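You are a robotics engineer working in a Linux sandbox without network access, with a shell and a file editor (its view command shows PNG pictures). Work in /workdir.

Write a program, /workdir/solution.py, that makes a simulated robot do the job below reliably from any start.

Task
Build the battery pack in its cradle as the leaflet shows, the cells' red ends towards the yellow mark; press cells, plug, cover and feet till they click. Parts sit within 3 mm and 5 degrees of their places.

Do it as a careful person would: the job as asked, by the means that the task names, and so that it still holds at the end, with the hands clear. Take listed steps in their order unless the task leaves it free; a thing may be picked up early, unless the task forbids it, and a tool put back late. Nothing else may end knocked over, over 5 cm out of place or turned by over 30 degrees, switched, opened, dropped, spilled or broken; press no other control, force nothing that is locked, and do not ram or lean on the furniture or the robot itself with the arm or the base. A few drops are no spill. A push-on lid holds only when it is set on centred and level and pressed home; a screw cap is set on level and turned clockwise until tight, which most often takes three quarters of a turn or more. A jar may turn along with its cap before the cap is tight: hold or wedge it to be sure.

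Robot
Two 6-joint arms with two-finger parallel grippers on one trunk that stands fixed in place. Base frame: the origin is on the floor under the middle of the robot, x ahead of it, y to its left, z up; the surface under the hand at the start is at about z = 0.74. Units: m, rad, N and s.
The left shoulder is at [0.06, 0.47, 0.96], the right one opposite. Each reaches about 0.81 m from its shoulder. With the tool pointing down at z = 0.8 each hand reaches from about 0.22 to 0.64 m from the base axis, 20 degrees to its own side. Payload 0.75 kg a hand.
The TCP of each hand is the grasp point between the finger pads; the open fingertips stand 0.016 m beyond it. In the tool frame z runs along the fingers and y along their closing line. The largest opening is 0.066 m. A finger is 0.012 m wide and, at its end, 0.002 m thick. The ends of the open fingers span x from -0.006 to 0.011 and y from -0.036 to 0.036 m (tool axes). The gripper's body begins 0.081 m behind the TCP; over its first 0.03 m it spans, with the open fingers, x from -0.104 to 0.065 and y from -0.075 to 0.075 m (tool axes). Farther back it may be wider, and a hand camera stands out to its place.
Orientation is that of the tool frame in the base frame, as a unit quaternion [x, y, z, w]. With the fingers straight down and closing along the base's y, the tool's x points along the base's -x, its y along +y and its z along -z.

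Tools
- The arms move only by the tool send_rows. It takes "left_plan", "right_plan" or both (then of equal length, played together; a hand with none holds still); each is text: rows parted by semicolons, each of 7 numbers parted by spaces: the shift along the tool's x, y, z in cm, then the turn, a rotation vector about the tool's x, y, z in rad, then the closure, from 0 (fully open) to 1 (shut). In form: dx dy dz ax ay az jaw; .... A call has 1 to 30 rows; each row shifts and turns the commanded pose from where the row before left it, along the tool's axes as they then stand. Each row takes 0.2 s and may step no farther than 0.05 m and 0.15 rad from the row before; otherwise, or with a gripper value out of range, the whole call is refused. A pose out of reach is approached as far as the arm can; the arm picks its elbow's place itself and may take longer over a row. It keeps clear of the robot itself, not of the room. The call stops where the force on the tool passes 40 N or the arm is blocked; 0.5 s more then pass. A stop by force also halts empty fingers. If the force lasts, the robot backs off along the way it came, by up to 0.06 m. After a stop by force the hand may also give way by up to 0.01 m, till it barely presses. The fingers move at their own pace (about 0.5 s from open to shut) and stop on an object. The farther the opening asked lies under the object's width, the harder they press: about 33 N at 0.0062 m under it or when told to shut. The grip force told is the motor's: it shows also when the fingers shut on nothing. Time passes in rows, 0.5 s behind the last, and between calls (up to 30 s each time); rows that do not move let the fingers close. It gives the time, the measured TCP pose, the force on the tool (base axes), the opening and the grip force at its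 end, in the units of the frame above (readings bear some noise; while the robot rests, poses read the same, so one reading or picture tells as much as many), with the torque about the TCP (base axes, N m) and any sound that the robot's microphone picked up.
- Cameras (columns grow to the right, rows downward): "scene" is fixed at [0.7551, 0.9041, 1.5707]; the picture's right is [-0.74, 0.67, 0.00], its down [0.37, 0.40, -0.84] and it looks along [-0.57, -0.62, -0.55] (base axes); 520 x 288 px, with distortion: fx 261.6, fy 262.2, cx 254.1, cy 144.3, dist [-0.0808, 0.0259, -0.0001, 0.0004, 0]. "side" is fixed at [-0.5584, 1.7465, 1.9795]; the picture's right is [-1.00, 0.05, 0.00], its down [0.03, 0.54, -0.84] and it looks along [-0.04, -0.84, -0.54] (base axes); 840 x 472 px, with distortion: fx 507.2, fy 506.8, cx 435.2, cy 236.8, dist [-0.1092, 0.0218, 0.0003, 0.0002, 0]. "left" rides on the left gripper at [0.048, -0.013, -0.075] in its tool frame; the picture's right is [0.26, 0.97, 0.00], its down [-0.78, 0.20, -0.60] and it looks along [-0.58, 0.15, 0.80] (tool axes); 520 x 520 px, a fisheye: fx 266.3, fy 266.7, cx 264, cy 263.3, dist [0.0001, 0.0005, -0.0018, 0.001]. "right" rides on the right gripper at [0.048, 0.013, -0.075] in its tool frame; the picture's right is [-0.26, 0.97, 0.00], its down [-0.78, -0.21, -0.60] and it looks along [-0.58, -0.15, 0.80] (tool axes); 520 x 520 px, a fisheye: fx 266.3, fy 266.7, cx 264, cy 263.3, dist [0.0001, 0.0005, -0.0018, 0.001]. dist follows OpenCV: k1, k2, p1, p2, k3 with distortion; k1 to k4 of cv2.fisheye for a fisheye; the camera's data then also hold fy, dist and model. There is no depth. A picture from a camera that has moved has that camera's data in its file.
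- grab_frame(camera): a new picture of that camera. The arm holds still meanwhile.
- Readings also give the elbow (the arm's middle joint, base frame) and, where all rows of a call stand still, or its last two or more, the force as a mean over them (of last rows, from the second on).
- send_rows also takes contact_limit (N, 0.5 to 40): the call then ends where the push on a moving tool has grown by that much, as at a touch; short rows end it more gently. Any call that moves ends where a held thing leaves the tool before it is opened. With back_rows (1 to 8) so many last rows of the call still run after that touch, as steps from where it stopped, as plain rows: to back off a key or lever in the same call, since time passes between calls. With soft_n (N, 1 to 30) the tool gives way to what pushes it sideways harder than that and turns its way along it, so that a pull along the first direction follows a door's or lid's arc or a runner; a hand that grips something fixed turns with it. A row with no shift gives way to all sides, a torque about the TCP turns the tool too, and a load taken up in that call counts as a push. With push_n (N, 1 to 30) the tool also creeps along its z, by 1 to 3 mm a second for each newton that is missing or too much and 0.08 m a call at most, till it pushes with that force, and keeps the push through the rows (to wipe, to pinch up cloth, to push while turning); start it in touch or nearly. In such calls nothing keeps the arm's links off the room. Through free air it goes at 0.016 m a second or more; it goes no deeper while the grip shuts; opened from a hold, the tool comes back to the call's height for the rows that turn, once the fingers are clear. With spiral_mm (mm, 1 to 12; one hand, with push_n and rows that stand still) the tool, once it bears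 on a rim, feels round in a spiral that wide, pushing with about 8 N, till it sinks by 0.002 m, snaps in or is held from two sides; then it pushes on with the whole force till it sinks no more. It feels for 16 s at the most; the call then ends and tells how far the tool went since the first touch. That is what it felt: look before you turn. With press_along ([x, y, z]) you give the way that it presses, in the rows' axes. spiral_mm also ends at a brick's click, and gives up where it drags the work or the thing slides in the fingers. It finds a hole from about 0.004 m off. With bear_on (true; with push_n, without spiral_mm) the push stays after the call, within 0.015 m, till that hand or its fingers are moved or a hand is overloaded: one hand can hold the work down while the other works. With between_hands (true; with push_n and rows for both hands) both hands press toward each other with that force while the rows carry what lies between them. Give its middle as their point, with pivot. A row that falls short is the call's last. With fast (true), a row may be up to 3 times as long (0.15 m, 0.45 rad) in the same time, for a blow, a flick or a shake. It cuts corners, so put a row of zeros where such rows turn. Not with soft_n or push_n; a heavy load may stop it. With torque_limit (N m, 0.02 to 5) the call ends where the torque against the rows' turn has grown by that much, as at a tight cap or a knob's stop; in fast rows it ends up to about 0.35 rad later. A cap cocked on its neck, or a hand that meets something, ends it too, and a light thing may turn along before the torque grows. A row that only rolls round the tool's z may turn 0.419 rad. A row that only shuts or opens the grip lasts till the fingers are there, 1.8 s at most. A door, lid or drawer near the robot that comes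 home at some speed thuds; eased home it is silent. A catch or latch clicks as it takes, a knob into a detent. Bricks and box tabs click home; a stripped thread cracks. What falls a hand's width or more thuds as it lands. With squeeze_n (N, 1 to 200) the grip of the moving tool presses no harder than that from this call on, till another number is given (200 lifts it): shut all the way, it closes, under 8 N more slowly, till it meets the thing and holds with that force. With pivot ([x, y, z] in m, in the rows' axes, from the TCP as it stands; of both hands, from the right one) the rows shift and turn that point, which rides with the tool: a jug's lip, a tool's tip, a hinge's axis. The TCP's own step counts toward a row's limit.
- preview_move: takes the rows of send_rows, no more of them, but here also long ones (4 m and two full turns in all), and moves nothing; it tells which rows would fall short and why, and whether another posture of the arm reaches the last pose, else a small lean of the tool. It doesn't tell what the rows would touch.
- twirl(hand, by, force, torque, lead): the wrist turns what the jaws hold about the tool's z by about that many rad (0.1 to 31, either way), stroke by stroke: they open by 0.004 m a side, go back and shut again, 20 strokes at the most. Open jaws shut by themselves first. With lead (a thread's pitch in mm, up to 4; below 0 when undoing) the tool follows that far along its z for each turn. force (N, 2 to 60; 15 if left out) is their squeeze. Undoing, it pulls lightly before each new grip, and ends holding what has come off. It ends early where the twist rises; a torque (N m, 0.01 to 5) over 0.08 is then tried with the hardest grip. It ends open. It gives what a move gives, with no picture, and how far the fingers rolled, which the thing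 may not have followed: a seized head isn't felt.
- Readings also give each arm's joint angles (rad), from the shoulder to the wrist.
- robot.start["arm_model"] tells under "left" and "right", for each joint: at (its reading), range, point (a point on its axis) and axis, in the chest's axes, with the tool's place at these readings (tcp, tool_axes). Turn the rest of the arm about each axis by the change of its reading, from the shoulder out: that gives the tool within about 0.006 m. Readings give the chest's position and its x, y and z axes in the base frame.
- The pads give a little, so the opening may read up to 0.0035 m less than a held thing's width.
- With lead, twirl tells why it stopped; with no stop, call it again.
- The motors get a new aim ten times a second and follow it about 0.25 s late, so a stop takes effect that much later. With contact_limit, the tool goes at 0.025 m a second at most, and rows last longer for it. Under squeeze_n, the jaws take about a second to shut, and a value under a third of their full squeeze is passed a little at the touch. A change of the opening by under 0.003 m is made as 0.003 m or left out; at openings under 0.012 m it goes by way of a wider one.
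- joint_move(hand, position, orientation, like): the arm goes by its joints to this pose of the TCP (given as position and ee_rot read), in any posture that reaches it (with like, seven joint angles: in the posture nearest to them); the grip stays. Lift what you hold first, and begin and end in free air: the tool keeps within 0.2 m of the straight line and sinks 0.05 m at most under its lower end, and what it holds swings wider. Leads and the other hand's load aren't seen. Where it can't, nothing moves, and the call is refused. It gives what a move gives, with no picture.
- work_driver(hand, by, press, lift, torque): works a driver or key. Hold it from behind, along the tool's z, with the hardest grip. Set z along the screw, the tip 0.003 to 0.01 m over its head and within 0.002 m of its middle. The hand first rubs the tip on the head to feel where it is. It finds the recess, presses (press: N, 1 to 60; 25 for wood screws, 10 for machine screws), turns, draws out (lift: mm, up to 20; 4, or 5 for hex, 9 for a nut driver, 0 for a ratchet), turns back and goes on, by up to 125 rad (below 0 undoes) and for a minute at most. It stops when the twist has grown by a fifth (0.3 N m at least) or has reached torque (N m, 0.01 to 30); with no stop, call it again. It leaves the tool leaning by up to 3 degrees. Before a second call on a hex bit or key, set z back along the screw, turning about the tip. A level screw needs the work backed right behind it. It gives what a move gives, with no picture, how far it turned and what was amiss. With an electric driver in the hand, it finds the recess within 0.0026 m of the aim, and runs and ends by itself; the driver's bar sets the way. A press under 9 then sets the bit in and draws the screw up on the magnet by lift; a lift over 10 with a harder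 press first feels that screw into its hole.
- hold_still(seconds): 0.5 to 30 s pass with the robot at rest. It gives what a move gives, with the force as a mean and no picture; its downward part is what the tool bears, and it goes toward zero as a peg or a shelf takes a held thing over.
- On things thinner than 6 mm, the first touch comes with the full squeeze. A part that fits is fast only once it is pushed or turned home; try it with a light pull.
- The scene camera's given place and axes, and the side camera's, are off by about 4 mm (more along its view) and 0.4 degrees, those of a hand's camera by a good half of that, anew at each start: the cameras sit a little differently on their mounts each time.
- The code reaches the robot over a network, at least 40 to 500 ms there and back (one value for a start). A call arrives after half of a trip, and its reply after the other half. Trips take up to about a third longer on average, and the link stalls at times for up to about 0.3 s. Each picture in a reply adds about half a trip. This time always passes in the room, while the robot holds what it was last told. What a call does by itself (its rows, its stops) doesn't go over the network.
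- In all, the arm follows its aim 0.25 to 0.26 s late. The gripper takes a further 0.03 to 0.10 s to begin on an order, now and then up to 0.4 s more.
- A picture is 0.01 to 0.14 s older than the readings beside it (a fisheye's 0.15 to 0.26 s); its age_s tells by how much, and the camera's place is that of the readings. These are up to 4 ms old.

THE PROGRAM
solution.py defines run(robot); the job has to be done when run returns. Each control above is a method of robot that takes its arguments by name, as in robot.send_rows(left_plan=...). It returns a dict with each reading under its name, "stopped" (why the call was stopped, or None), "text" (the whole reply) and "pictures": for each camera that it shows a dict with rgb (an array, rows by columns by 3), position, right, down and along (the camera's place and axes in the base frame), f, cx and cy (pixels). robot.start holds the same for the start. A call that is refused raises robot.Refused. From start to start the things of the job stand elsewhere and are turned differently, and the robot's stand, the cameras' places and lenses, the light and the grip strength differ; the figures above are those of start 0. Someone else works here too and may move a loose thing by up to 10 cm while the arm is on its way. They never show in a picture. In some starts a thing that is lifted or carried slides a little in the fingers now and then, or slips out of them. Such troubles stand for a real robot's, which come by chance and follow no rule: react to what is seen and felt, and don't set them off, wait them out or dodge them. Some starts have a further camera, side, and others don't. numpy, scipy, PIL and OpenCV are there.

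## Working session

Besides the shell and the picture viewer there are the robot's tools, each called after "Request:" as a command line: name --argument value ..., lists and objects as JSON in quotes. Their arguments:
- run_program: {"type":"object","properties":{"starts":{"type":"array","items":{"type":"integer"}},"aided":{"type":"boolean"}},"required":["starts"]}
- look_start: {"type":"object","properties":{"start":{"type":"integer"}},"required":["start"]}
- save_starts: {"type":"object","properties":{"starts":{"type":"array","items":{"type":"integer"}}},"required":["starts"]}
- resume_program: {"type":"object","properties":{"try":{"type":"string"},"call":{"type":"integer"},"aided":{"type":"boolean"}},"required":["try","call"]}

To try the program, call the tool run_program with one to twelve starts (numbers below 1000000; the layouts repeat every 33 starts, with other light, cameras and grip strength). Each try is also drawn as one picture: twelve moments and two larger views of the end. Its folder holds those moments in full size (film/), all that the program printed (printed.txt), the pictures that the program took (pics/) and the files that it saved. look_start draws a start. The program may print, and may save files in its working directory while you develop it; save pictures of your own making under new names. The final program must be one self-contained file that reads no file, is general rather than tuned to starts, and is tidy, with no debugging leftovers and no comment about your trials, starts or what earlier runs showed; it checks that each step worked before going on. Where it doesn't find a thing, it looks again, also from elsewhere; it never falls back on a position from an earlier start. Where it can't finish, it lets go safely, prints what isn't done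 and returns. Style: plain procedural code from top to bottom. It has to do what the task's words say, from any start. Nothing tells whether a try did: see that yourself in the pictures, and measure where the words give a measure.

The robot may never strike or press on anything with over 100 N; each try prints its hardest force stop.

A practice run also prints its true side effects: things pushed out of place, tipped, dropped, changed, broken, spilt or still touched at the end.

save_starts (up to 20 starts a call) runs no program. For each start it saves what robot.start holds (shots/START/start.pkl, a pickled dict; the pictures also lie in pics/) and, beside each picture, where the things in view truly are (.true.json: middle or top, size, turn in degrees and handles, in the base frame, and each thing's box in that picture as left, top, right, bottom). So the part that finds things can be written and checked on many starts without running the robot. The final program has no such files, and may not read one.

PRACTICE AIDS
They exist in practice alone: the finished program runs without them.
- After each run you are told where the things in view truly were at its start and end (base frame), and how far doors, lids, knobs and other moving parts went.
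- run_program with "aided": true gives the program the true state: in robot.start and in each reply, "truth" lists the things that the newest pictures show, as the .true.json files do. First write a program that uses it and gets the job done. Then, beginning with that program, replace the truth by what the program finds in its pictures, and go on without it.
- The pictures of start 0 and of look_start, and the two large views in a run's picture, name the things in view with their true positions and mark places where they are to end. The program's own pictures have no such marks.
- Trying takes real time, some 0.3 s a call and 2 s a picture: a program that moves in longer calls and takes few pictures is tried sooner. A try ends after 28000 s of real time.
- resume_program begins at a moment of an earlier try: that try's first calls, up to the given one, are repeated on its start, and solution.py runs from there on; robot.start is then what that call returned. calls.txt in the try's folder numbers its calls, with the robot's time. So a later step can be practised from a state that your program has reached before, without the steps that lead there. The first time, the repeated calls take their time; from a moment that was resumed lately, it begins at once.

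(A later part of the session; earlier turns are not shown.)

```bash
cd /workdir && cat src/b_see.py src/c_shapes.py
```

```text
# ---------------------------------------------------------------- pictures

MOUNT = {hand: pose(orthonormal([[0.2563 * s, -0.7757, -0.5766], [0.9666, 0.2057 * s, 0.1529 * s], [0, -0.5966, 0.8026]]),
                    (0.0475, -0.0125 * s, -0.0746)) for hand, s in SIDE.items()}
# Corners of a hull around one open finger, in the tool frame (mm).
FINGER_HULL = MM * np.array([[9, 32.5, 16.8], [0, 32.2, 15.4], [-22, 35, -60], [-22, 38, -80], [12.5, 64, -22],
                             [13, 95, -42], [16, 95, -62], [18, 38, -80]])


def pixels(lens, points):
    """Fisheye projection of points in the camera frame."""
    r = np.hypot(points[..., 0], points[..., 1]) + 1e-12
    angle = np.arctan2(r, points[..., 2])
    k, t = lens['dist'], angle * angle
    scale = angle * (1 + t * (k[0] + t * (k[1] + t * (k[2] + t * k[3])))) / r
    return np.stack([lens['cx'] + lens['f'] * scale * points[..., 0],
                     lens['cy'] + lens['fy'] * scale * points[..., 1]], -1)


def sample(image, at):
    flat = at.reshape(-1, 2).astype(np.float32)
    count = len(flat)
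    flat = np.vstack([flat, np.zeros((1024 - count % 1024, 2), np.float32)]).reshape(-1, 1024, 2)
    values = cv2.remap(image, flat, None, cv2.INTER_LINEAR)
    return values.reshape(flat.shape[0] * 1024, -1)[:count].reshape(at.shape[:-1] + image.shape[2:])


def mount(hand):
    """The camera's pose in the tool frame."""
    return MOUNT[hand] @ twist(S['mount'][hand])


def eye(picture):
    """The camera's true pose when it took the picture."""
    return true_pose(picture['hand'], picture['tool']) @ mount(picture['hand'])


def free_view(picture):
    """Mask of the pixels that show neither the gripper nor the black rim."""
    height, width = picture['rgb'].shape[:2]
    v, u = np.mgrid[:height, :width]
    u, v = (u - picture['cx']) / picture['f'], (v - picture['cy']) / picture['fy']
    rays = np.dstack([u, v, np.hypot(u, v) / np.tan(np.hypot(u, v) + 1e-9)]) @ mount(picture['hand'])[:3, :3].T
    free = ((np.hypot(u, v) < 1.1) & (unit(rays)[..., 2] > 0.02)).astype(np.uint8)
    mix = np.linspace(0, 1, 12)[:, None, None, None]
    for side in (1, -1):
        hull = (FINGER_HULL - [0, (WIDEST - picture['opening']) / 2, 0]) * [1, side, 1]
        points = apply(inv(mount(picture['hand'])), (hull[:, None] * mix + hull[None] * (1 - mix)).reshape(-1, 3))
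        flat = cv2.convexHull((points[:, :2] / np.maximum(points[:, 2:], 0.002)).astype(np.float32))[:, 0]
        rim = unit(np.c_[flat, np.ones(len(flat))])
        rim = (rim[:, None] * (1 - mix[:, 0, 0]) + np.roll(rim, -1, 0)[:, None] * mix[:, 0, 0]).reshape(-1, 3)
        cv2.fillPoly(free, [np.int32(np.round(pixels(picture, rim)))], 0)
    return cv2.erode(free, np.ones((5, 5), np.uint8), borderValue=0).astype(np.float32)


def prepare(hand, raw, width):
    picture = {key: raw[key] for key in ('rgb', 'f', 'fy', 'cx', 'cy', 'dist')}
    camera = pose(orthonormal(np.stack([raw['right'], raw['down'], raw['along']], 1)), raw['position'])
    picture.update(hand=hand, tool=camera @ inv(MOUNT[hand]), opening=width)
    picture['smooth'] = cv2.GaussianBlur(raw['rgb'].astype(np.float32), (0, 0), 0.7)
    picture['free'] = free_view(picture)
    return picture


def look(hand):
    return prepare(hand, S['robot'].grab_frame(camera=hand)['pictures'][hand], opening(hand))


def bench_grey(picture):
    """The colour that the bare bench has, or would have, at each pixel."""
    camera = eye(picture)
    places = plane(np.clip(camera[:2, 3], (0.42, -0.45), (0.5, 0.15)), (0.2, 0.3), TABLE, 6 * MM)
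    at = pixels(picture, apply(inv(camera), places.reshape(-1, 3)))
    at = at[sample(picture['free'], at) > 0.99]
    colour = np.log(sample(picture['smooth'], at) + 4)
    level = colour.mean(1)
    tint = colour - level[:, None]
    grey = (np.abs(tint).max(1) < 0.2) & (level > np.log(55))
    if grey.sum() < 50:
        return np.full(3, 140.0)
    terms = lambda u, v: np.stack([1 + 0 * u, u, v, u * u, u * v, v * v], -1)
    A = terms(*(at / 260 - 1).T)
    field, own_tint = np.r_[np.percentile(level[grey], 40), np.zeros(5)], np.median(tint[grey], 0)
    for tolerance in (0.2, 0.15, 0.12, 0.1):
        bare = (np.abs(level - A @ field) < tolerance) & (np.abs(tint - own_tint).max(1) < tolerance / 3)
        if bare.sum() > 20:
            field = np.linalg.solve(A[bare].T @ A[bare] + np.diag([0, 3, 3, 8, 8, 8]), A[bare].T @ level[bare])
            own_tint = np.median(tint[bare], 0)
    v, u = np.mgrid[:picture['rgb'].shape[0], :picture['rgb'].shape[1]] / 260 - 1
    return np.exp((terms(u, v) @ field)[..., None] + own_tint)


def layers(picture):
    """For each colour that matters, how surely each pixel has it; level is the log of its brightness."""
    if 'layers' not in picture:
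        r, g, b = np.moveaxis(np.log((picture['smooth'] + 4) / bench_grey(picture)), -1, 0).astype(np.float32)
        level = (r + g + b) / 3
        ramp = lambda value, low, high: np.clip((value - low) / (high - low), 0, 1)
        tint = np.maximum(np.abs(r - g), np.abs(b - g))
        picture['layers'] = {
            'green': ramp(np.minimum(g - r, g - b + 0.1), 0.15, 0.35) * ramp(g, -1.5, -1.1),
            'red': ramp(r - g, 0.45, 0.7) * ramp(r, -1.0, -0.7),
            'yellow': ramp(g - b, 0.35, 0.55) * ramp(r - g, -0.08, 0) * ramp(r - g, 0.55, 0.4) * ramp(r, -0.6, -0.4),
            'blue': ramp(np.minimum(b - r, b - g + 0.2), 0.25, 0.45) * ramp(b, -0.9, -0.6),
            'dark': ramp(level, -0.55, -0.8) * ramp(tint, 0.45, 0.3),
            'cream': ramp(r, 0.06, 0.2) * ramp(r - g, 0.3, 0.2),
            'gold': ramp(g - b, 0.06, 0.25) * ramp(r, -0.25, 0) * ramp(r - g, 0.4, 0.3) * ramp(r - g, -0.08, -0.02),
            'plain': ramp(tint, 0.13, 0.08) * ramp(level, 0.2, 0.13) * ramp(level, -0.55, -0.4),
            'floor': ramp(r - b, 0.25, 0.4) * ramp(r - g, 0.12, 0.2) * ramp(r - g, 0.8, 0.65),
            'strange': np.maximum.reduce([ramp(tint, 0.12, 0.2), ramp(level, 0.18, 0.25), ramp(level, -0.9, -1.2)]),
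            'level': np.clip(level, -0.5, 0.2)}
    return picture['layers']


def plane(middle, half, z, step):
    """A grid of points at height z, with columns along x."""
    x, y = np.meshgrid(*(np.arange(c - h, c + h + 1e-9, step) for c, h in zip(middle, half)))
    return np.dstack([x, y, z + 0 * x]).astype(np.float32)


def evidence(pictures, places, names, taken=()):
    """The named layers at the places, the nearest views counting most, and where anything was seen.

    What the things taken cover in a picture is left out."""
    total, sums = 1e-9, dict.fromkeys(names, 0)
    for picture in pictures:
        points = apply(inv(eye(picture)), places)
        at = pixels(picture, points).astype(np.float32)
        free = cv2.remap(picture['free'] * ~covered(picture, taken), at, None, cv2.INTER_LINEAR) > 0.99
        weight = free / (10 * np.linalg.norm(points, axis=-1)) ** 6
        total = total + weight
        for name in names:
            sums[name] = sums[name] + weight * cv2.remap(layers(picture)[name], at, None, cv2.INTER_LINEAR)
    return {name: (value / total).astype(np.float32) for name, value in sums.items()}, total > 1e-6


# ---------------------------------------------------------------- fitting outlines
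# An outline is an array with one row for each edge point: place, direction of the edge, a direction
# that points out of the thing, and the mix of red, green and blue that is higher inside than outside.

BRIGHT = np.ones(3) / 3
DARK = -BRIGHT
YELLOW = np.array([0.5, 0.5, -1])
GREEN = np.array([-0.6, 1, -0.4])
RED = np.array([1, -0.6, -0.4])
BLUE = np.array([-0.8, -0.2, 1])
EITHER = np.zeros(3)  # stands for brighter or darker


def edge(a, b, outward, colour, step=3.0, margin=1.0):
    """Edge points from a to b, both in mm."""
    a, b = np.array(a, float), np.array(b, float)
    length = np.linalg.norm(b - a)
    t = np.linspace(margin / length, 1 - margin / length, max(2, int(length / step)))[:, None]
    return np.hstack([(a + (b - a) * t) * MM, np.tile(np.r_[(b - a) / length, outward, colour], (len(t), 1))])


def rectangle(x0, x1, y0, y1, z, colour, step=3.0, margin=1.0):
    return np.vstack([edge((x0, y0, z), (x1, y0, z), (0, -1, 0), colour, step, margin),
                      edge((x0, y1, z), (x1, y1, z), (0, 1, 0), colour, step, margin),
                      edge((x0, y0, z), (x0, y1, z), (-1, 0, 0), colour, step, margin),
                      edge((x1, y0, z), (x1, y1, z), (1, 0, 0), colour, step, margin)])


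def box_outline(low, high, viewer, colour, step=3.0, inner=False):
    """The silhouette of a box (mm) as seen from viewer (m); with inner, its other visible edges too."""
    corners = np.array([low, high], float)
    facing = np.array([viewer / MM < corners[0], viewer / MM > corners[1]])
    edges = []
    for along, i, j in ((0, 1, 2), (1, 0, 2), (2, 0, 1)):
        for si, sj in ((0, 0), (0, 1), (1, 0), (1, 1)):
            if facing[si, i] != facing[sj, j] or inner and facing[si, i]:
                ends, outward = corners.copy(), np.zeros(3)
                ends[:, i], ends[:, j] = corners[si, i], corners[sj, j]
                outward[[i, j]] = 2 * si - 1, 2 * sj - 1
                edges.append(edge(ends[0], ends[1], outward, colour, step, 0.6))
    return np.vstack(edges) if edges else np.zeros((0, 12))


def hidden(points, viewer, boxes):
    """Which points lie behind one of the boxes, each given as (pose, low corner, high corner)."""
    behind = np.zeros(len(points), bool)
    for frame, low, high in boxes:
        origin = apply(inv(frame), viewer)
        rays = apply(inv(frame), points) - origin + 1e-12
        near, far = np.sort([(np.array(low) - origin) / rays, (np.array(high) - origin) / rays], 0)
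        behind |= near.max(1) < np.minimum(far.min(1), 0.995)
    return behind


def find_edges(picture, M, outline, radius):
    """For each outline point the best edge within radius pixels: place, normal, strength, in view."""
    P = outline[:, :3]
    at = pixels(picture, apply(M, P))
    along = unit(pixels(picture, apply(M, P + outline[:, 3:6] * 1e-4)) - at)
    normal = along[:, ::-1] * [1, -1]
    normal *= np.sign(((pixels(picture, apply(M, P + outline[:, 6:9] * 1e-4)) - at) * normal).sum(1))[:, None]
    steps = np.arange(-radius - 1, radius + 1.01, 0.5)
    comb = (at[:, None, None] + steps[:, None, None] * normal[:, None, None]
            + np.array([-1.3, 0, 1.3])[:, None] * along[:, None, None])
    either = ~outline[:, 9:].any(1, keepdims=True)
    profile = (sample(picture['smooth'], comb).mean(2) * (outline[:, 9:] + either * BRIGHT)[:, None]).sum(2)
    free = sample(picture['free'], comb[:, :, 1]) > 0.99
    slope = (profile[:, :-2] - profile[:, 2:]) * (free[:, :-2] & free[:, 2:])
    slope = np.where(either, np.abs(slope), slope)
    peaks = slope[:, 1:-1] * ((slope[:, 1:-1] >= slope[:, :-2]) & (slope[:, 1:-1] >= slope[:, 2:]))
    best = (peaks * (1 - 0.5 * (steps[2:-2] / radius) ** 2)).argmax(1)
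    rows = np.arange(len(P))
    a, b, c = (slope[rows, best + i] for i in range(3))
    offset = steps[best + 2] + 0.25 * np.clip((a - c) / (a - 2 * b + c - 1e-6), -1, 1)
    middle = len(steps) // 2
    return at + offset[:, None] * normal, normal, peaks[rows, best], free[:, middle - 2:middle + 3].all(1)


def fit(pictures, shape, start, spread, boxes=(), radii=(7, 5, 3, 2, 2), least=3.0):
    """Fits shape (viewer -> outline) near the pose start; spread is the prior's deviation in start's axes.

    Gives the pose, the information that the pictures hold on it, the number of edge points
    that agree, and their share of those in view."""
    prior = np.diag(1 / np.square(spread))
    X, info, count, in_view = start, np.zeros((6, 6)), 0, 0
    for radius in radii:
        views = []
        for picture in pictures:
            camera = eye(picture)
            outline = shape(apply(inv(X), camera[:3, 3]))
            outline = outline[~hidden(apply(X, outline[:, :3]), camera[:3, 3], boxes)]
            if len(outline) > 5:
                views.append((picture, inv(camera), outline[:, :3], *find_edges(picture, inv(camera) @ X, outline, radius)))
        for _ in range(3):
            info, pull, count, in_view = np.zeros((6, 6)), np.zeros(6), 0, 0
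            for picture, to_camera, P, found, normal, strength, free in views:
                M = to_camera @ X
                points = apply(M, P)
                at = pixels(picture, points)
                miss = ((at - found) * normal).sum(1)
                slope = np.stack([((pixels(picture, points + d * 1e-5) - at) * normal).sum(1) for d in M[:3, :3].T], 1) / 1e-5
                J = np.hstack([slope, np.cross(P, slope)])
                trust = free * np.clip(strength / least - 1, 0, 1)
                weight = trust / (1 + (miss / (0.3 * radius)) ** 2) ** 2 / (0.45 * radius) ** 2
                info, pull = info + J.T @ (J * weight[:, None]), pull + J.T @ (weight * miss)
                count, in_view = count + int(((trust > 0) & (np.abs(miss) < 1)).sum()), in_view + free.sum()
            X = X @ twist(-np.linalg.solve(info + prior, pull + prior @ untwist(inv(start) @ X)))
    return {'pose': X, 'info': info, 'count': count, 'share': count / max(in_view, 1)}


def scan(picture, shape, start, reach, turn, boxes=()):
    """The pose on the plane of start, within reach and turn of it, where the outline meets most edges."""
    camera = eye(picture)
    outline = shape(apply(inv(start), camera[:3, 3]))
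    outline = outline[~hidden(apply(start, outline[:, :3]), camera[:3, 3], boxes)]
    outline = outline[::max(1, len(outline) // 70)]
    if len(outline) < 6:
        return start
    blurred = cv2.GaussianBlur(picture['smooth'], (0, 0), 1.5)
    slopes = [cv2.Sobel(blurred, -1, dx, 1 - dx) / 8 * picture['free'][..., None] for dx in (1, 0)]
    step = max(3.0 * np.linalg.norm(camera[:3, 3] - start[:3, 3]) / picture['f'], reach / 14)
    grid = np.arange(-int(reach / step), int(reach / step) + 1) * step
    shifts = np.stack(np.meshgrid(grid, grid, [0]), -1).reshape(-1, 3)
    turns = int(turn * np.abs(outline[:, :2]).max() / step / 1.5) + 1
    best = (-1, start)
    for angle in np.linspace(-turn, turn, 2 * turns + 1):
        X = start @ pose(rz(angle))
        M = inv(camera) @ X
        points = apply(M, outline[:, :3])
        at = pixels(picture, points)
        normal = unit(pixels(picture, apply(M, outline[:, :3] + outline[:, 3:6] * 1e-4)) - at)[:, ::-1] * [1, -1]
        normal *= np.sign(((pixels(picture, apply(M, outline[:, :3] + outline[:, 6:9] * 1e-4)) - at) * normal).sum(1))[:, None]
        moved = pixels(picture, (points + (shifts @ M[:3, :3].T)[:, None]).astype(np.float32))
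        drop = -sum((sample(slopes[i], moved) * (outline[:, 9:] * normal[:, i:i + 1])).sum(2) for i in (0, 1))
        score = np.sqrt(np.clip(drop, 0, 12)).sum(1)
        if score.max() > best[0]:
            best = (score.max(), X @ shift(*shifts[score.argmax()]))
    return best[1]


# ---------------------------------------------------------------- the things' shapes (mm)
# Each thing has x along its length and z up, from the middle of its underside. The shell's x points to its
# tongue, the cradle's to its mark. Cell and plug are taken from their centres: a cell's x points to its
# red end, the plug's to its comb.

# The silhouettes of the open fingers in the tool frame: ends of each edge and the way out of it.
FINGER_EDGES = [((7.5, 32.8, 16.7), (0.6, 32.4, 15.2), (0, 0, 1)), ((7.5, -33.3, 16.7), (0.6, -32.6, 15.3), (0, 0, 1)),
                ((-1.05, 32.25, 12.01), (-16.46, 36.15, -41.5), (-1, -1, 0)),
                ((-1.45, -32.28, 12.11), (-17.68, -35.61, -41.22), (-1, 1, 0)),
                ((8.62, 34.4, 14.78), (11.53, 62.45, -21.17), (1, 1, 0.5)),
                ((8.44, -34.94, 14.76), (12.53, -63.35, -20.83), (1, -1, 0.5))]
CRADLE_TOP = TABLE + 6 * MM
CRADLE_EDGES = np.vstack([rectangle(-137, 137, -39.9, 39.9, 0, BRIGHT, 4, 5),
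                          edge((135.6, -22, 0), (135.6, 22, 0), (1, 0, 0), YELLOW),
                          *(edge((128, 21.8 * s, 0), (135.6, 21.8 * s, 0), (0, s, 0), YELLOW, 2) for s in (1, -1))])
TONGUE_EDGES = np.vstack([edge((126.7, -27, 3.7), (126.7, 27, 3.7), (1, 0, 0), YELLOW, 2),
                          *(edge((111, 27.1 * s, 3.7), (126.7, 27.1 * s, 3.7), (0, s, 0), YELLOW, 2) for s in (1, -1))])
DIVIDERS = [(np.eye(4), MM * np.array([x - 1.5, y, 0]), MM * np.array([x + 1.5, y + 19, 17.5])) for x in (-105, -35, 35, 105) for y in (-24, 5)]


def cradle_shape(viewer):
    return CRADLE_EDGES


def holder_shape(viewer):
    return rectangle(-121.8, 121.8, -45.9, 45.9, 3, BLUE, 5, 4)


def shell_shape(viewer):
    """The silhouette, the tongue and the metal contacts that face the viewer."""
    body = box_outline((-110, -28.9, 0), (110, 28.9, 7), viewer, DARK)
    edges = [body[body[:, 0] < 0.1095], TONGUE_EDGES]
    for x, facing in [(bay + 33.1 * end, -end) for bay in (-70, 0, 70) for end in (1, -1)]:
        if (viewer[0] - x * MM) * facing > 0.3 * viewer[2]:
            edges += [rectangle(7.4, 15, y - 3.65, y + 3.65, x, BRIGHT, 1.7)[:, [2, 1, 0, 5, 4, 3, 8, 7, 6, 9, 10, 11]] for y in (14.5, -14.5)]
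    edges = np.vstack(edges)
    return edges[~hidden(edges[:, :3], viewer, DIVIDERS)]


def box_shape(low, high, colour, step):
    return lambda viewer: box_outline(low, high, viewer, colour, step)


def foot_shape(viewer):
    """The top, which is lighter than the sides and than the shade around them."""
    return rectangle(-11.5, 11.5, -6.6, 6.6, 12, BRIGHT, 1.2)


def arc(x, first, last, outward, colour):
    angle = np.linspace(first, last, 11)[1:-1]
    c, s, none = np.cos(angle), np.sin(angle), 0 * angle
    return np.c_[np.c_[none + x, 8.9 * c, 8.9 * s] * MM, none, -s, c, none + outward, none, none, np.tile(colour, (9, 1))]


def cell_shape(viewer):
    middle = np.arctan2(viewer[2], viewer[1])
    half = np.arccos(min(8.9 * MM / np.hypot(viewer[1], viewer[2]), 0.9))
    near, far = (middle - 0.85 * half, middle + 0.85 * half), (middle + half, middle + 2 * np.pi - half)
    edges = [arc(21.7, *near, -1, (RED - GREEN) / 2), arc(31.4, *(far if viewer[0] > 0.032 else near), 1, RED),
             arc(-32.2, *(far if viewer[0] < -0.032 else near), -1, GREEN)]
    for angle in (middle - half, middle + half):
        out = np.array([0, np.cos(angle), np.sin(angle)])
        edges += [edge(out * 8.9 + [a, 0, 0], out * 8.9 + [b, 0, 0], out, colour, 2)
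                  for a, b, colour in ((-32, 20, GREEN), (23, 30, RED))]
    return np.vstack(edges)


BOARD_BOX = (-61.6, -0.9, 0.5), (61.6, 0.9, 18)
PLUG_BOX = (-8, -19.9, -9.9), (8, 19.9, 9.9)
FOOT_BOX = (-11.8, -6.9, 0.7), (11.8, 6.9, 11.4)  # within its bevels
SHAPES = {'cradle': cradle_shape, 'holder': holder_shape, 'shell': shell_shape, 'foot': foot_shape, 'cell': cell_shape,
          'cover': box_shape((-110, -29, 0), (110, 29, 16.2), DARK, 3), 'board': box_shape(*BOARD_BOX, GREEN, 2),
          'plug': box_shape(*PLUG_BOX, BRIGHT, 1.5), 'closed pack': box_shape((-110, -29, 0), (110, 29, 24.2), DARK, 2)}
# In the fingers, a thing may be seen against any ground and in any shade.
HELD_SHAPES = {'foot': [box_shape(*FOOT_BOX, colour, 1.2) for colour in (DARK, BRIGHT)],
               'plug': [box_shape(*PLUG_BOX, colour, 1.5) for colour in (YELLOW, BRIGHT)]}
SHADED_SHAPES = {'board': [box_shape(*BOARD_BOX, EITHER, 2)], 'plug': [box_shape(*PLUG_BOX, EITHER, 1.5)]}


def mirrored(*boxes):
    """The boxes (x0, x1, y0, y1, z0, z1) and their images on the other sides of both middle lines."""
    return [(*sorted([sx * b[0], sx * b[1]]), *sorted([sy * b[2], sy * b[3]]), *b[4:])
            for b in boxes for sx in (1, -1) for sy in (1, -1)]


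# What each thing takes up; the first box is its bulk, which hides what lies behind it.
SOLIDS = {
    'cradle': [(-137, 137, -40, 40, -6, 0)] + mirrored((96, 114, 30, 37, 0, 8), (119, 126, 0, 18, 0, 8)),
    'holder': [(-122, 122, -46, 46, 0, 4)] + mirrored((0, 108, 21, 28, 0, 10), (47, 56, 34, 44, 0, 10)),
    'shell': [(-110, 128, -29, 29, 0, 3)] + mirrored(
        (0, 110, 25, 29, 0, 9), (33, 37, 5, 24, 0, 18), (103, 107, 5, 24, 0, 18), (53, 66, 0, 5, 0, 14),
        *((x - 4, x + 4, y - 1, y + 1, 0, 13) for x in (24, 46, 94) for y in (4, 24.5))),
    'cover': [(-110, 110, -29, 29, 0, 16)] + mirrored((63.5, 92.5, 0, 9.5, 0, 21)),
    'board': [(-62, 62, -1, 1, 0, 18)],
    'plug': [(-8, 8, -20, 20, -10, 10)],
    'foot': [(-12, 12, -7, 7, 0, 12)],
    'cell': [(-32, 32, -6.8, 6.8, -6.8, 6.8)] + [(x, x + 22, -w, w, -h, h) for x in (-33, -11, 11) for w, h in ((9, 3.5), (3.5, 9))],
}


def corners(box):
    return MM * np.array([[x, y, z] for x in box[:2] for y in box[2:4] for z in box[4:]])


def bulk(thing, grow=0.0):
    box = np.reshape(SOLIDS[thing['kind']][0], (3, 2)) * MM
    return thing['pose'], box[:, 0] - grow, box[:, 1] + grow


def others(*but):
    """The bulks of all known things but those given."""
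    return [bulk(thing, MM) for thing in S['things'] if not any(thing is one for one in but)
            and thing['kind'] not in ('holder', 'shell')]


def covered(picture, things, grow=2.5):
    """Mask of the pixels that the things, grown by some mm, take up."""
    mask = np.zeros(picture['rgb'].shape[:2], np.uint8)
    to_camera = inv(eye(picture))
    for thing in things:
        box = np.add(SOLIDS[thing['kind']][0], np.array([-1, 1] * 3) * (grow + 1.5 * (thing['kind'] == 'cell')))
        box[5] += 5 * (thing['kind'] == 'shell')
        cuts = np.linspace(box[0], box[1], int((box[1] - box[0]) / 40) + 2)
        for piece in zip(cuts, cuts[1:]):
            at = pixels(picture, apply(to_camera @ thing['pose'], corners([*piece, *box[2:]])))
            cv2.fillConvexPoly(mask, cv2.convexHull(np.int32(np.round(at))), 1)
    return mask > 0
```

```bash
cd /workdir && cat src/d_calib.py src/e_find.py
```

```text
# ---------------------------------------------------------------- calibration

def fit_mount(picture):
    """Measures how the camera sits on the hand from the open fingers' silhouettes."""
    hand = picture['hand']
    mirror = np.array([1, -SIDE[hand], 1])
    outline = np.vstack([edge(a * mirror, b * mirror, out * mirror, DARK, 2, 0.5) for a, b, out in FINGER_EDGES])
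    whole = dict(picture, free=np.ones_like(picture['free']))
    camera = eye(picture)
    result = fit([whole], lambda viewer: outline, camera @ inv(mount(hand)), [0.003] * 3 + [0.004] * 3,
                 radii=(14, 9, 5, 3, 2, 2))
    if result['share'] > 0.5:
        S['sightings'].append((hand, None, inv(camera) @ result['pose'], loosened(result['info'], 0.2 * MM, 0.1 * DEG)))


def loosened(info, length, angle):
    """The information that is left if a random shift and turn of that size come on top."""
    return info @ np.linalg.inv(np.eye(6) + np.diag([length ** 2] * 3 + [angle ** 2] * 3) @ info)


def carried_over(X, origin):
    """Turns a twist about origin, in base axes, into one of the pose X in its own axes."""
    R = X[:3, :3].T
    return np.block([[R, R @ np.cross(X[:3, 3] - origin, np.eye(3))], [np.zeros((3, 3)), R]])


def calibrate():
    """Joint offsets, camera mounts and the cradle's pose that best explain all sightings."""
    spread = np.r_[[1 * DEG, 0.7 * DEG, 0.7 * DEG, 2.5 * DEG, 2.5 * DEG, 2.5 * DEG, *[2.2 * MM] * 3, *[0.25 * DEG] * 3] * 2,
                   1, 1, 1 * MM, 1]
    for _ in range(4):
        X = S['cradle']
        now = np.r_[S['offsets']['left'], S['mount']['left'], S['offsets']['right'], S['mount']['right'],
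                    0, 0, X[2, 3] - CRADLE_TOP, 0]
        H, g = np.diag(spread ** -2.0), now / spread ** 2
        for hand, q, seen, info in S['sightings']:
            first = 12 * HANDS.index(hand)
            J = np.zeros((6, 28))
            frame, arm = (np.eye(4), None) if q is None else forward(hand, q + S['offsets'][hand])
            thing = np.eye(4) if q is None else X
            camera = frame @ mount(hand)
            J[:, first + 6:first + 12] = -carried_over(thing, camera[:3, 3]) @ np.kron(np.eye(2), camera[:3, :3])
            if q is not None:
                J[:, first:first + 6] = -carried_over(X, frame[:3, 3]) @ arm
                J[:, 24:] = np.eye(6)[:, [0, 1, 2, 5]]
            miss = untwist(inv(camera @ seen) @ thing)
            weight = info / (1 + miss @ info @ miss / 25)
            H, g = H + J.T @ weight @ J, g + J.T @ weight @ miss
        step = -np.linalg.solve(H, g)
        for first, hand in zip((0, 12), HANDS):
            S['offsets'][hand] = S['offsets'][hand] + step[first:first + 6]
            S['mount'][hand] = S['mount'][hand] + step[first + 6:first + 12]
        S['cradle'] = X @ lying(*step[24:])


def note_cradle(picture, result):
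    """Keeps a good fit of the cradle for the calibration."""
    if result['count'] < 50 or result['share'] < 0.55:
        return False
    S['sightings'].append((picture['hand'], joints(picture['hand'], picture['tool']), inv(eye(picture)) @ result['pose'],
                           loosened(result['info'], 0.3 * MM, 0.08 * DEG)))
    return True


def blobs(mask, places, least, most):
    """The points (x, y) of each patch of the mask whose area in mm2 lies between least and most."""
    cell = (np.linalg.norm(places[0, 1] - places[0, 0]) / MM) ** 2
    count, labels, stats, _ = cv2.connectedComponentsWithStats(mask.astype(np.uint8))
    return [places[labels == i][:, :2] for i in range(1, count) if least < stats[i, 4] * cell < most]


def extent(points):
    """Middle, length, width and direction of the smallest rectangle around the points."""
    middle, (length, width), angle = cv2.minAreaRect((points / MM).astype(np.float32))
    if length < width:
        length, width, angle = width, length, angle + 90
    return np.array(middle) * MM, length * MM, width * MM, angle * DEG


def search_cradle(picture):
    """Looks for the cradle anywhere in the picture, beginning at each yellow patch."""
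    camera = eye(picture)
    places = plane(camera[:2, 3] + 0.1 * camera[:2, 2], (0.35, 0.35), CRADLE_TOP, 1.5 * MM)
    masks, seen = evidence([picture], places, ('yellow', 'level'))
    best = {'count': 0, 'share': 0}
    for patch in blobs(masks['yellow'] > 0.5, places, 120, 900):
        middle, length, width, angle = extent(patch)
        if not 0.03 < length < 0.06 or width > 0.018:
            continue
        for yaw in (angle + np.pi / 2, angle - np.pi / 2):
            X = lying(*middle, CRADLE_TOP, yaw) @ shift(-0.131)
            plate = np.abs(apply(inv(X), places)[..., :2]) < (0.12, 0.025)
            if np.median(np.r_[masks['level'][plate.all(-1) & seen], 0]) < -0.25:
                continue
            from_mark = lambda viewer: CRADLE_EDGES - np.r_[0.131, np.zeros(11)]
            for height in (-0.012, 0, 0.012):
                start = scan(picture, from_mark, X @ shift(0.131, 0, height), 0.004, 12 * DEG) @ shift(-0.131)
                result = fit([picture], cradle_shape, start, [0.02, 0.02, 0.015, 4 * DEG, 4 * DEG, 10 * DEG], radii=(9, 7, 5, 3, 2, 2))
                best = max(best, result, key=lambda r: r['count'] * r['share'])
    return best if best['count'] > 90 and best['share'] > 0.7 else {'count': 0, 'share': 0}


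def track_cradle(picture, doubt, boxes=()):
    """Fits the cradle near where the calibration expects it; doubt is how far off that may be."""
    start = S['cradle'] if doubt < 0.003 else scan(picture, cradle_shape, S['cradle'], 2 * doubt, 6 * doubt, boxes)
    return note_cradle(picture, fit([picture], cradle_shape, start, [doubt] * 3 + [4 * doubt] * 3, boxes))


def view_pose(hand, point, distance, yaw, least_tilt=0):
    """A pose from which the camera sees the point past the fingertips, leaning no more than needed."""
    outward = unit(np.r_[point[:2] - shoulder(hand)[:2], 0])
    for tilt in np.arange(least_tilt, 60, 4) * DEG:
        R = rot(np.cross(outward, [0, 0, 1]) * tilt) @ rz(yaw) @ DOWN
        M = pose(R, point - R @ (MOUNT[hand][:3, 3] + distance * unit(np.array([-0.2, 0.05 * SIDE[hand], 1]))))
        if in_reach(hand, M):
            return M
    return None


def swoop(hand, goal):
    """Goes to the pose by way of a safe height, for use while the bench is not yet mapped."""
    high = lambda M: pulled_in(hand, shift(z=max(0.94 - M[2, 3], 0)) @ M, 0.006)
    move(hand, high(tool(hand)), high(goal), goal)


def rest_pose(hand):
    return pose(DOWN, (0.27, 0.44 * SIDE[hand], 0.98))


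def overview():
    """Eight pictures that cover the bench."""
    pictures = []
    for x, left_y, right_y in ((0.36, 0.24, -0.17), (0.36, 0.02, -0.42), (0.58, 0.02, -0.40), (0.58, 0.22, -0.17)):
        move_both({hand: [view_pose(hand, np.array([x, y, TABLE]), 0.32, -0.26 * SIDE[hand])]
                   for hand, y in zip(HANDS, (left_y, right_y))})
        pictures += [look(hand) for hand in HANDS]
    return pictures


def find_cradle(pictures):
    """Calibrates both arms on the cradle; tells whether each hand's camera has found it."""
    for picture in pictures[:6]:
        fit_mount(picture)
    calibrate()
    found = sorted(((search_cradle(picture), picture) for picture in pictures), key=lambda pair: -pair[0]['count'])
    result, first = found[0]
    if not result['count']:
        return False
    S['cradle'] = lying(*result['pose'][:2, 3], CRADLE_TOP, yaw_of(result['pose']))
    for hand in (first['hand'], OTHER[first['hand']]):
        result, first = next(pair for pair in found if pair[1]['hand'] == hand)
        for along in (0.08, 0.12, 0.0):
            if not result['count']:
                swoop(OTHER[hand], rest_pose(OTHER[hand]))
                swoop(hand, view_pose(hand, apply(S['cradle'], [along, 0, 0]), 0.28, -0.26 * SIDE[hand]))
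                first = look(hand)
                result = search_cradle(first)
        if not note_cradle(first, result):
            return False
        calibrate()
        for picture in pictures:
            if picture['hand'] == hand and picture is not first and track_cradle(picture, 0.006):
                calibrate()
    return True


def refine_calibration():
    """Close views of the cradle with the wrists turned both ways."""
    for hand in HANDS:
        swoop(OTHER[hand], rest_pose(OTHER[hand]))
        for yaw, tilt in ((-90, 24), (90, 12)):
            point = apply(S['cradle'], [-0.04 * SIDE[hand], 0, 0])
            swoop(hand, view_pose(hand, point, 0.21, (yaw * SIDE[hand] - 25 * SIDE[hand]) * DEG, tilt))
            picture = look(hand)
            if track_cradle(picture, 0.005):
                calibrate()


# ---------------------------------------------------------------- finding things

# How each kind looks from above: the height of that view, then weighted patches (mm) of the colour layers.
PATTERNS = {
    'holder': (4, [('blue', 1, (-120, 120, -44, 44))]),
    'shell': (5, [('dark', 0.7, (-108, 106, -27, 27)), ('yellow', 0.3, (112, 126, -25, 25)),
                  ('dark', -0.15, (-110, 110, 34, 42)), ('dark', -0.15, (-110, 110, -42, -34))]),
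    'cover': (10, [('dark', 1, (-108, 108, -27, 27)), ('dark', -0.2, (-110, 110, 38, 46)), ('dark', -0.2, (-110, 110, -46, -38)),
                   ('dark', -0.15, (118, 126, -27, 27)), ('dark', -0.15, (-126, -118, -27, 27))]),
    'cell': (10, [('green', 0.55, (-30, 19, -6, 6)), ('red', 0.45, (23, 31, -6, 6))]),
    'plug': (15, [('cream', 0.8, (-8, 8, -18, 18)), ('gold', 0.5, (-8, 8, -18, 18)), ('cream', -0.25, (-26, -18, -20, 20)),
                  ('cream', -0.25, (18, 26, -20, 20)), ('cream', -0.25, (-10, 10, 28, 36)), ('cream', -0.25, (-10, 10, -36, -28))]),
    'foot': (12, [('level', 4, (-10, 10, -5, 5)), ('level', -1.2, (-12, 12, 8, 11)), ('level', -1.2, (-12, 12, -11, -8)),
                  ('level', -0.8, (13, 16, -7, 7)), ('level', -0.8, (-16, -13, -7, 7)), ('plain', 1, (-10, 10, -5, 5)),
                  ('strange', -4, (-35, 35, -30, 30))]),
}
GRID = 2 * MM
BENCH_MIDDLE, BENCH_HALF = (0.5, -0.1), (0.32, 0.6)


def paint(image, places, points, value):
    """Fills the hull of the points in an image that lies on the grid of places."""
    step = places[0, 1, 0] - places[0, 0, 0]
    hull = cv2.convexHull(np.int32(np.round((points[:, :2] - places[0, 0, :2]) / step * 16)))
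    cv2.fillConvexPoly(image, hull, value, cv2.LINE_8, 4)


def candidates(pictures, kind, middle, half, taken, count):
    """The best places for a thing of that kind, apart from the things taken: (score, pose) each."""
    height, patches = PATTERNS[kind]
    places = plane(middle, half, TABLE + height * MM, GRID)
    names = sorted({name for name, _, _ in patches})
    maps, seen = evidence(pictures, places, names, taken)
    stack = np.dstack([maps[name] for name in names])
    size = int(max(np.hypot(max(np.abs(box[:2])), max(np.abs(box[2:]))) for _, _, box in patches) * MM / GRID) + 1
    stack = cv2.copyMakeBorder(stack, size, size, size, size, cv2.BORDER_CONSTANT)
    u, v = np.meshgrid(*[np.arange(-size, size + 1) * GRID / MM] * 2)
    best, angles = np.full(seen.shape, -9.0), np.zeros(seen.shape)
    for angle in np.arange(0, 360 if kind in ('shell', 'cell') else 180, 4 if size > 25 else 7.5) * DEG:
        x, y = u * np.cos(angle) + v * np.sin(angle), v * np.cos(angle) - u * np.sin(angle)
        kernel = np.zeros(u.shape + (len(names),), np.float32)
        for name, weight, (x0, x1, y0, y1) in patches:
            inside = np.clip(np.minimum.reduce([x - x0, x1 - x, y - y0, y1 - y]) * MM / GRID + 0.5, 0, 1)
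            kernel[..., names.index(name)] += weight * inside / inside.sum()
        score = cv2.matchTemplate(stack, kernel, cv2.TM_CCORR)
        angles[score > best] = angle
        best = np.maximum(best, score)
    found = []
    for _ in range(count):
        at = np.unravel_index(best.argmax(), best.shape)
        X = lying(*places[at][:2], TABLE, angles[at])
        found.append((best[at], X))
        paint(best, places, apply(X, corners(np.add(SOLIDS[kind][0], [-5, 5] * 3))), -9)
    return found


def best_views(pictures, point, count):
    """The pictures that show the point from nearest."""
    views = [picture for picture in pictures
             if sample(picture['free'], pixels(picture, apply(inv(eye(picture)), point[None])))[0] > 0.99]
    return sorted(views, key=lambda picture: np.linalg.norm(eye(picture)[:3, 3] - point))[:count]


def upright(X):
    """A cell's pose, rolled so that its y is level."""
    y = unit(np.cross([0, 0, 1], X[:3, 0]))
    return pose(np.stack([X[:3, 0], y, np.cross(X[:3, 0], y)], 1), X[:3, 3])


def refit(pictures, kind, start, across, height, lean, boxes, radii=(7, 5, 3, 2, 2)):
    """Fits a thing that rests near start; the numbers are how far off that may be."""
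    up = np.abs(start[2, :3]) > 0.7
    spread = np.r_[np.where(up, height, across), np.where(up, 12 * across, lean)]
    if kind == 'cell':
        spread[3] = 1e-5
    result = fit(pictures, SHAPES[kind], start, spread, boxes, radii, 1.2 if kind == 'foot' else 3.0)
    if kind == 'cell':
        result['pose'] = upright(result['pose'])
    return result


def comb_score(picture, X):
    """How well the stripes that the picture shows lie where a plug at X has its comb."""
    score = 0.0
    y = np.linspace(-18.8, 18.8, 48, endpoint=False)
    lines = [(8 * s, z, s, 0) for s in (1, -1) for z in (-7, -5, 0, 3, 6)] + [(x, 10 * s, 0, s) for s in (1, -1) for x in (-6, -3, 4, 6)]
    viewer = apply(inv(X), eye(picture)[:3, 3])
    for x, z, *normal in lines:
        at = pixels(picture, apply(inv(eye(picture)) @ X, np.c_[0 * y + x, y, 0 * y + z] * MM))
        if unit(viewer - [x * MM, 0, z * MM])[::2] @ normal > 0.3 and sample(picture['free'], at).min() > 0.99:
            blue = sample(picture['smooth'], at)[:, 2]
            stripes = abs(np.mean((blue - blue.mean()) * np.exp(2j * np.pi * y / 4.7))) / (blue.mean() + 10)
            score += (stripes - 0.008) * (1 if x > 3 and z > -2 else -1)
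    return score


def plug_pose(pictures, X, boxes):
    """Fits the plug, whose length lies along X's y, and tells from its comb which side is up."""
    options = []
    for turn, height in ((0, 10), (-90, 8)):
        start = lying(*X[:2, 3], X[2, 3] + height * MM, yaw_of(X)) @ pose(ry(turn * DEG))
        results = [refit([picture], 'plug', start, 0.004, 0.0012, 0.03, boxes) for picture in pictures]
        best = max(results, key=lambda result: result['count'])
        for flip in (np.eye(3), rx(np.pi), ry(np.pi), rz(np.pi)):
            score = sum(comb_score(picture, result['pose'] @ pose(flip)) + 0.25 * result['share'] for picture, result in zip(pictures, results))
            options.append(dict(best, pose=best['pose'] @ pose(flip), score=score))
    return max(options, key=lambda option: option['score'])


def board_pose(pictures, holder):
    """Fits the board in the clips along either edge of the holder."""
    results = []
    for side in (1, -1):
        start = holder['pose'] @ shift(0, 0.039 * side, 0.004)
        results.append(refit(best_views(pictures, start[:3, 3], 3), 'board', start, 0.003, 0.001, 0.02, others()))
    return max(results, key=lambda result: result['share'])


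def foot_score(pictures, X):
    """Near 1 if X has an even top of about the bench's grey, a little pinker, and dark sides."""
    features = []
    for picture in pictures:
        at = lambda points: pixels(picture, apply(inv(eye(picture)) @ X, points))
        colour = lambda points: np.log(sample(picture['smooth'], at(points)) + 4).reshape(-1, 3)
        top = colour(plane((0, 0), (0.009, 0.0045), 0.012, 1.5 * MM))
        ring = np.array([[0.028 * np.cos(a), 0.025 * np.sin(a), 0] for a in np.linspace(0, 2 * np.pi, 40)])
        bare = sample(layers(picture)['plain'] * picture['free'], at(ring)) > 0.5
        r, g, b = top.mean(0) - np.median(colour(ring)[bare] if bare.sum() > 3 else top, 0)
        viewer = apply(inv(X), eye(picture)[:3, 3])
        sides = [colour(np.array([side])).mean() - top.mean() for side in MM * np.array([(12, 0, 6), (-12, 0, 6), (0, 7, 6), (0, -7, 6)])
                 if (viewer - side)[:2] @ unit(side[:2]) > 0.25 * viewer[2]]
        features.append([((r + b) / 2 - g - 0.011) / 0.01, (r - b - 0.006) / 0.022, (g + 0.05) / 0.09,
                         max(top.mean(1).std() - 0.025, 0) / 0.015, max(max(sides, default=-0.45) + 0.45, 0) / 0.15])
    return 1 - np.square(np.median(features, 0)).sum() / 10


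LEAST_SCORE = {'holder': 0.6, 'shell': 0.75, 'cover': 0.7, 'cell': 0.62, 'plug': 0.6, 'foot': 1.0}
COUNT = {'holder': 1, 'shell': 1, 'cover': 1, 'cell': 6, 'board': 1, 'plug': 1, 'foot': 2}


def known(kind, placed=None):
    return [thing for thing in S['things'] if thing['kind'] == kind and placed in (None, thing['placed'])]


def find(pictures, kind, middle, half):
    """Adds to the known things those of that kind that are missing and show in this part of the bench."""
    missing = COUNT[kind] - len(known(kind))
    if kind == 'board':
        results = [board_pose(pictures, holder) for holder in known('holder')][:missing]
        S['things'] += [{'kind': kind, 'pose': r['pose'], 'placed': False} for r in results if r['share'] > 0.4]
        return
    flat = ('cradle', 'holder', 'shell', 'cover')
    taken = [thing for thing in S['things'] if thing['kind'] not in flat or kind in ('plug', 'foot') or
             kind != 'cell' and thing['kind'] in flat[2:]]
    results = []
    for score, X in candidates(pictures, kind, middle, half, taken, missing + 2 + 28 * (kind == 'foot')) if missing else ():
        views = best_views(pictures, X[:3, 3], 3)
        if score < LEAST_SCORE[kind] or not views:
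            continue
        if kind == 'plug':
            result = plug_pose(views, X, others())
        elif kind == 'cell':
            result = refit(views, kind, X @ shift(z=0.011), 0.004, 0.004, 0.12, others())
        else:
            result = refit(views, kind, X, 0.005, 0.0012, 0.01, others(), (9, 7, 5, 3, 2, 2) if kind in flat else (4, 3, 2, 2))
        if kind == 'foot':
            score = foot_score(best_views(pictures, X[:3, 3], 4), result['pose'])
        if result['share'] > (0.3 if kind == 'foot' else 0.4) and score > 0.5:
            results.append((score + 0.2 * result['share'], result['pose']))
    results.sort(key=lambda result: -result[0])
    for _, X in results:
        if len(known(kind)) < COUNT[kind] and all(np.linalg.norm((X - one['pose'])[:3, 3]) > 0.012 for one in known(kind)):
            S['things'].append({'kind': kind, 'pose': X, 'placed': False})


# ---------------------------------------------------------------- the room on the bench

MAP = plane((0.55, -0.05), (0.4, 0.7), TABLE, MM)
COARSE = MAP[::10, ::10]
TRUNK = (0.18, 0.91)  # the robot's own trunk reaches to this x, up to this z


def open_view(picture):
    """Mask of the pixels that show bench, floor or a known thing."""
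    level = cv2.GaussianBlur(np.log(picture['smooth'].mean(2) + 4), (0, 0), 1.0)
    even = np.hypot(cv2.Sobel(level, -1, 1, 0), cv2.Sobel(level, -1, 0, 1)) < 0.11
    plain = np.uint8((layers(picture)['plain'] > 0.5) & even & (picture['free'] > 0))
    labels = cv2.connectedComponents(cv2.erode(plain, np.ones((3, 3), np.uint8)), connectivity=4)[1].astype(np.float32)
    near = np.round(pixels(picture, apply(inv(eye(picture)), plane((0.42, -0.08), (0.14, 0.45), TABLE, 0.01)))).astype(int)
    near = labels[near[..., 1].clip(0, len(labels) - 1), near[..., 0].clip(0, labels.shape[1] - 1)]
    names, counts = np.unique(near[near > 0], return_counts=True)
    bench = cv2.dilate(np.uint8(np.isin(labels, names[counts > 8])), np.ones((7, 7), np.uint8))
    floor = cv2.morphologyEx(np.uint8(layers(picture)['floor'] > 0.3), cv2.MORPH_OPEN, np.ones((13, 13), np.uint8))
    return cv2.morphologyEx(bench | floor | covered(picture, S['things'], 10), cv2.MORPH_CLOSE, np.ones((5, 5), np.uint8)) * picture['free']


def map_strangers(pictures):
    """How high things that are not part of the job may stand, and where the bench is bare."""
    levels = np.arange(0, 0.27, 0.015)
    points = COARSE[None] + (levels[:, None] * [0, 0, 1])[:, None, None]
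    clear, seen = np.zeros(points.shape[:3], bool), np.zeros(COARSE.shape[:2], bool)
    for picture in pictures:
        at = pixels(picture, apply(inv(eye(picture)), points))
        clear |= sample(open_view(picture), at) > 0.5
        seen |= sample(picture['free'], at[0]) > 0.99
    heights = (np.cumprod(~clear, 0).sum(0) * 0.015 * seen * (COARSE[..., 0] > 0.27)).astype(np.float32)
    depth = cv2.distanceTransform(np.uint8((heights > 0) | ~seen & (COARSE[..., 0] > 0.42)), cv2.DIST_L2, 3) * 0.01
    wide = cv2.dilate(np.uint8(depth > 0.075), cv2.getStructuringElement(cv2.MORPH_ELLIPSE, (21, 21)))
    heights = np.minimum(heights, np.where(wide, 0.015 + 1.8 * depth, 0.135))  # wide things are leaflets, which lean back
    heights = cv2.dilate(heights, np.ones((3, 3), np.uint8))
    maps, shown = evidence(pictures, COARSE, ['plain'], S['things'])
    bare = seen & (heights == 0) & ((maps['plain'] > 0.5) | ~shown | clear[0] & (COARSE[..., 0] > 0.42))
    full = lambda image: np.repeat(np.repeat(np.pad(image, 1, 'edge'), 10, 0), 10, 1)[15:, 15:][:MAP.shape[0], :MAP.shape[1]]
    S['strangers'], S['bare'] = full(heights), full(bare)


def survey(pictures):
    """Finds all loose things anew."""
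    S['things'] = [thing for thing in S['things'] if thing['placed']]
    for kind in COUNT:
        find(pictures, kind, BENCH_MIDDLE, BENCH_HALF)
    map_strangers(pictures)


def height_map(*but):
    """How high everything stands over the bench, but for the things given."""
    heights = np.where(MAP[..., 0] < TRUNK[0] - 0.012, np.float32(TRUNK[1] - TABLE - 0.015), S['strangers'])
    boxes = [apply(thing['pose'], corners(box)) for thing in S['things'] if not any(thing is one for one in but)
             for box in SOLIDS[thing['kind']]]
    own = np.zeros_like(heights)
    for points in sorted(boxes, key=lambda points: points[:, 2].max()):
        paint(own, MAP, points, points[:, 2].max() - TABLE)
    return np.maximum(heights, own)
```

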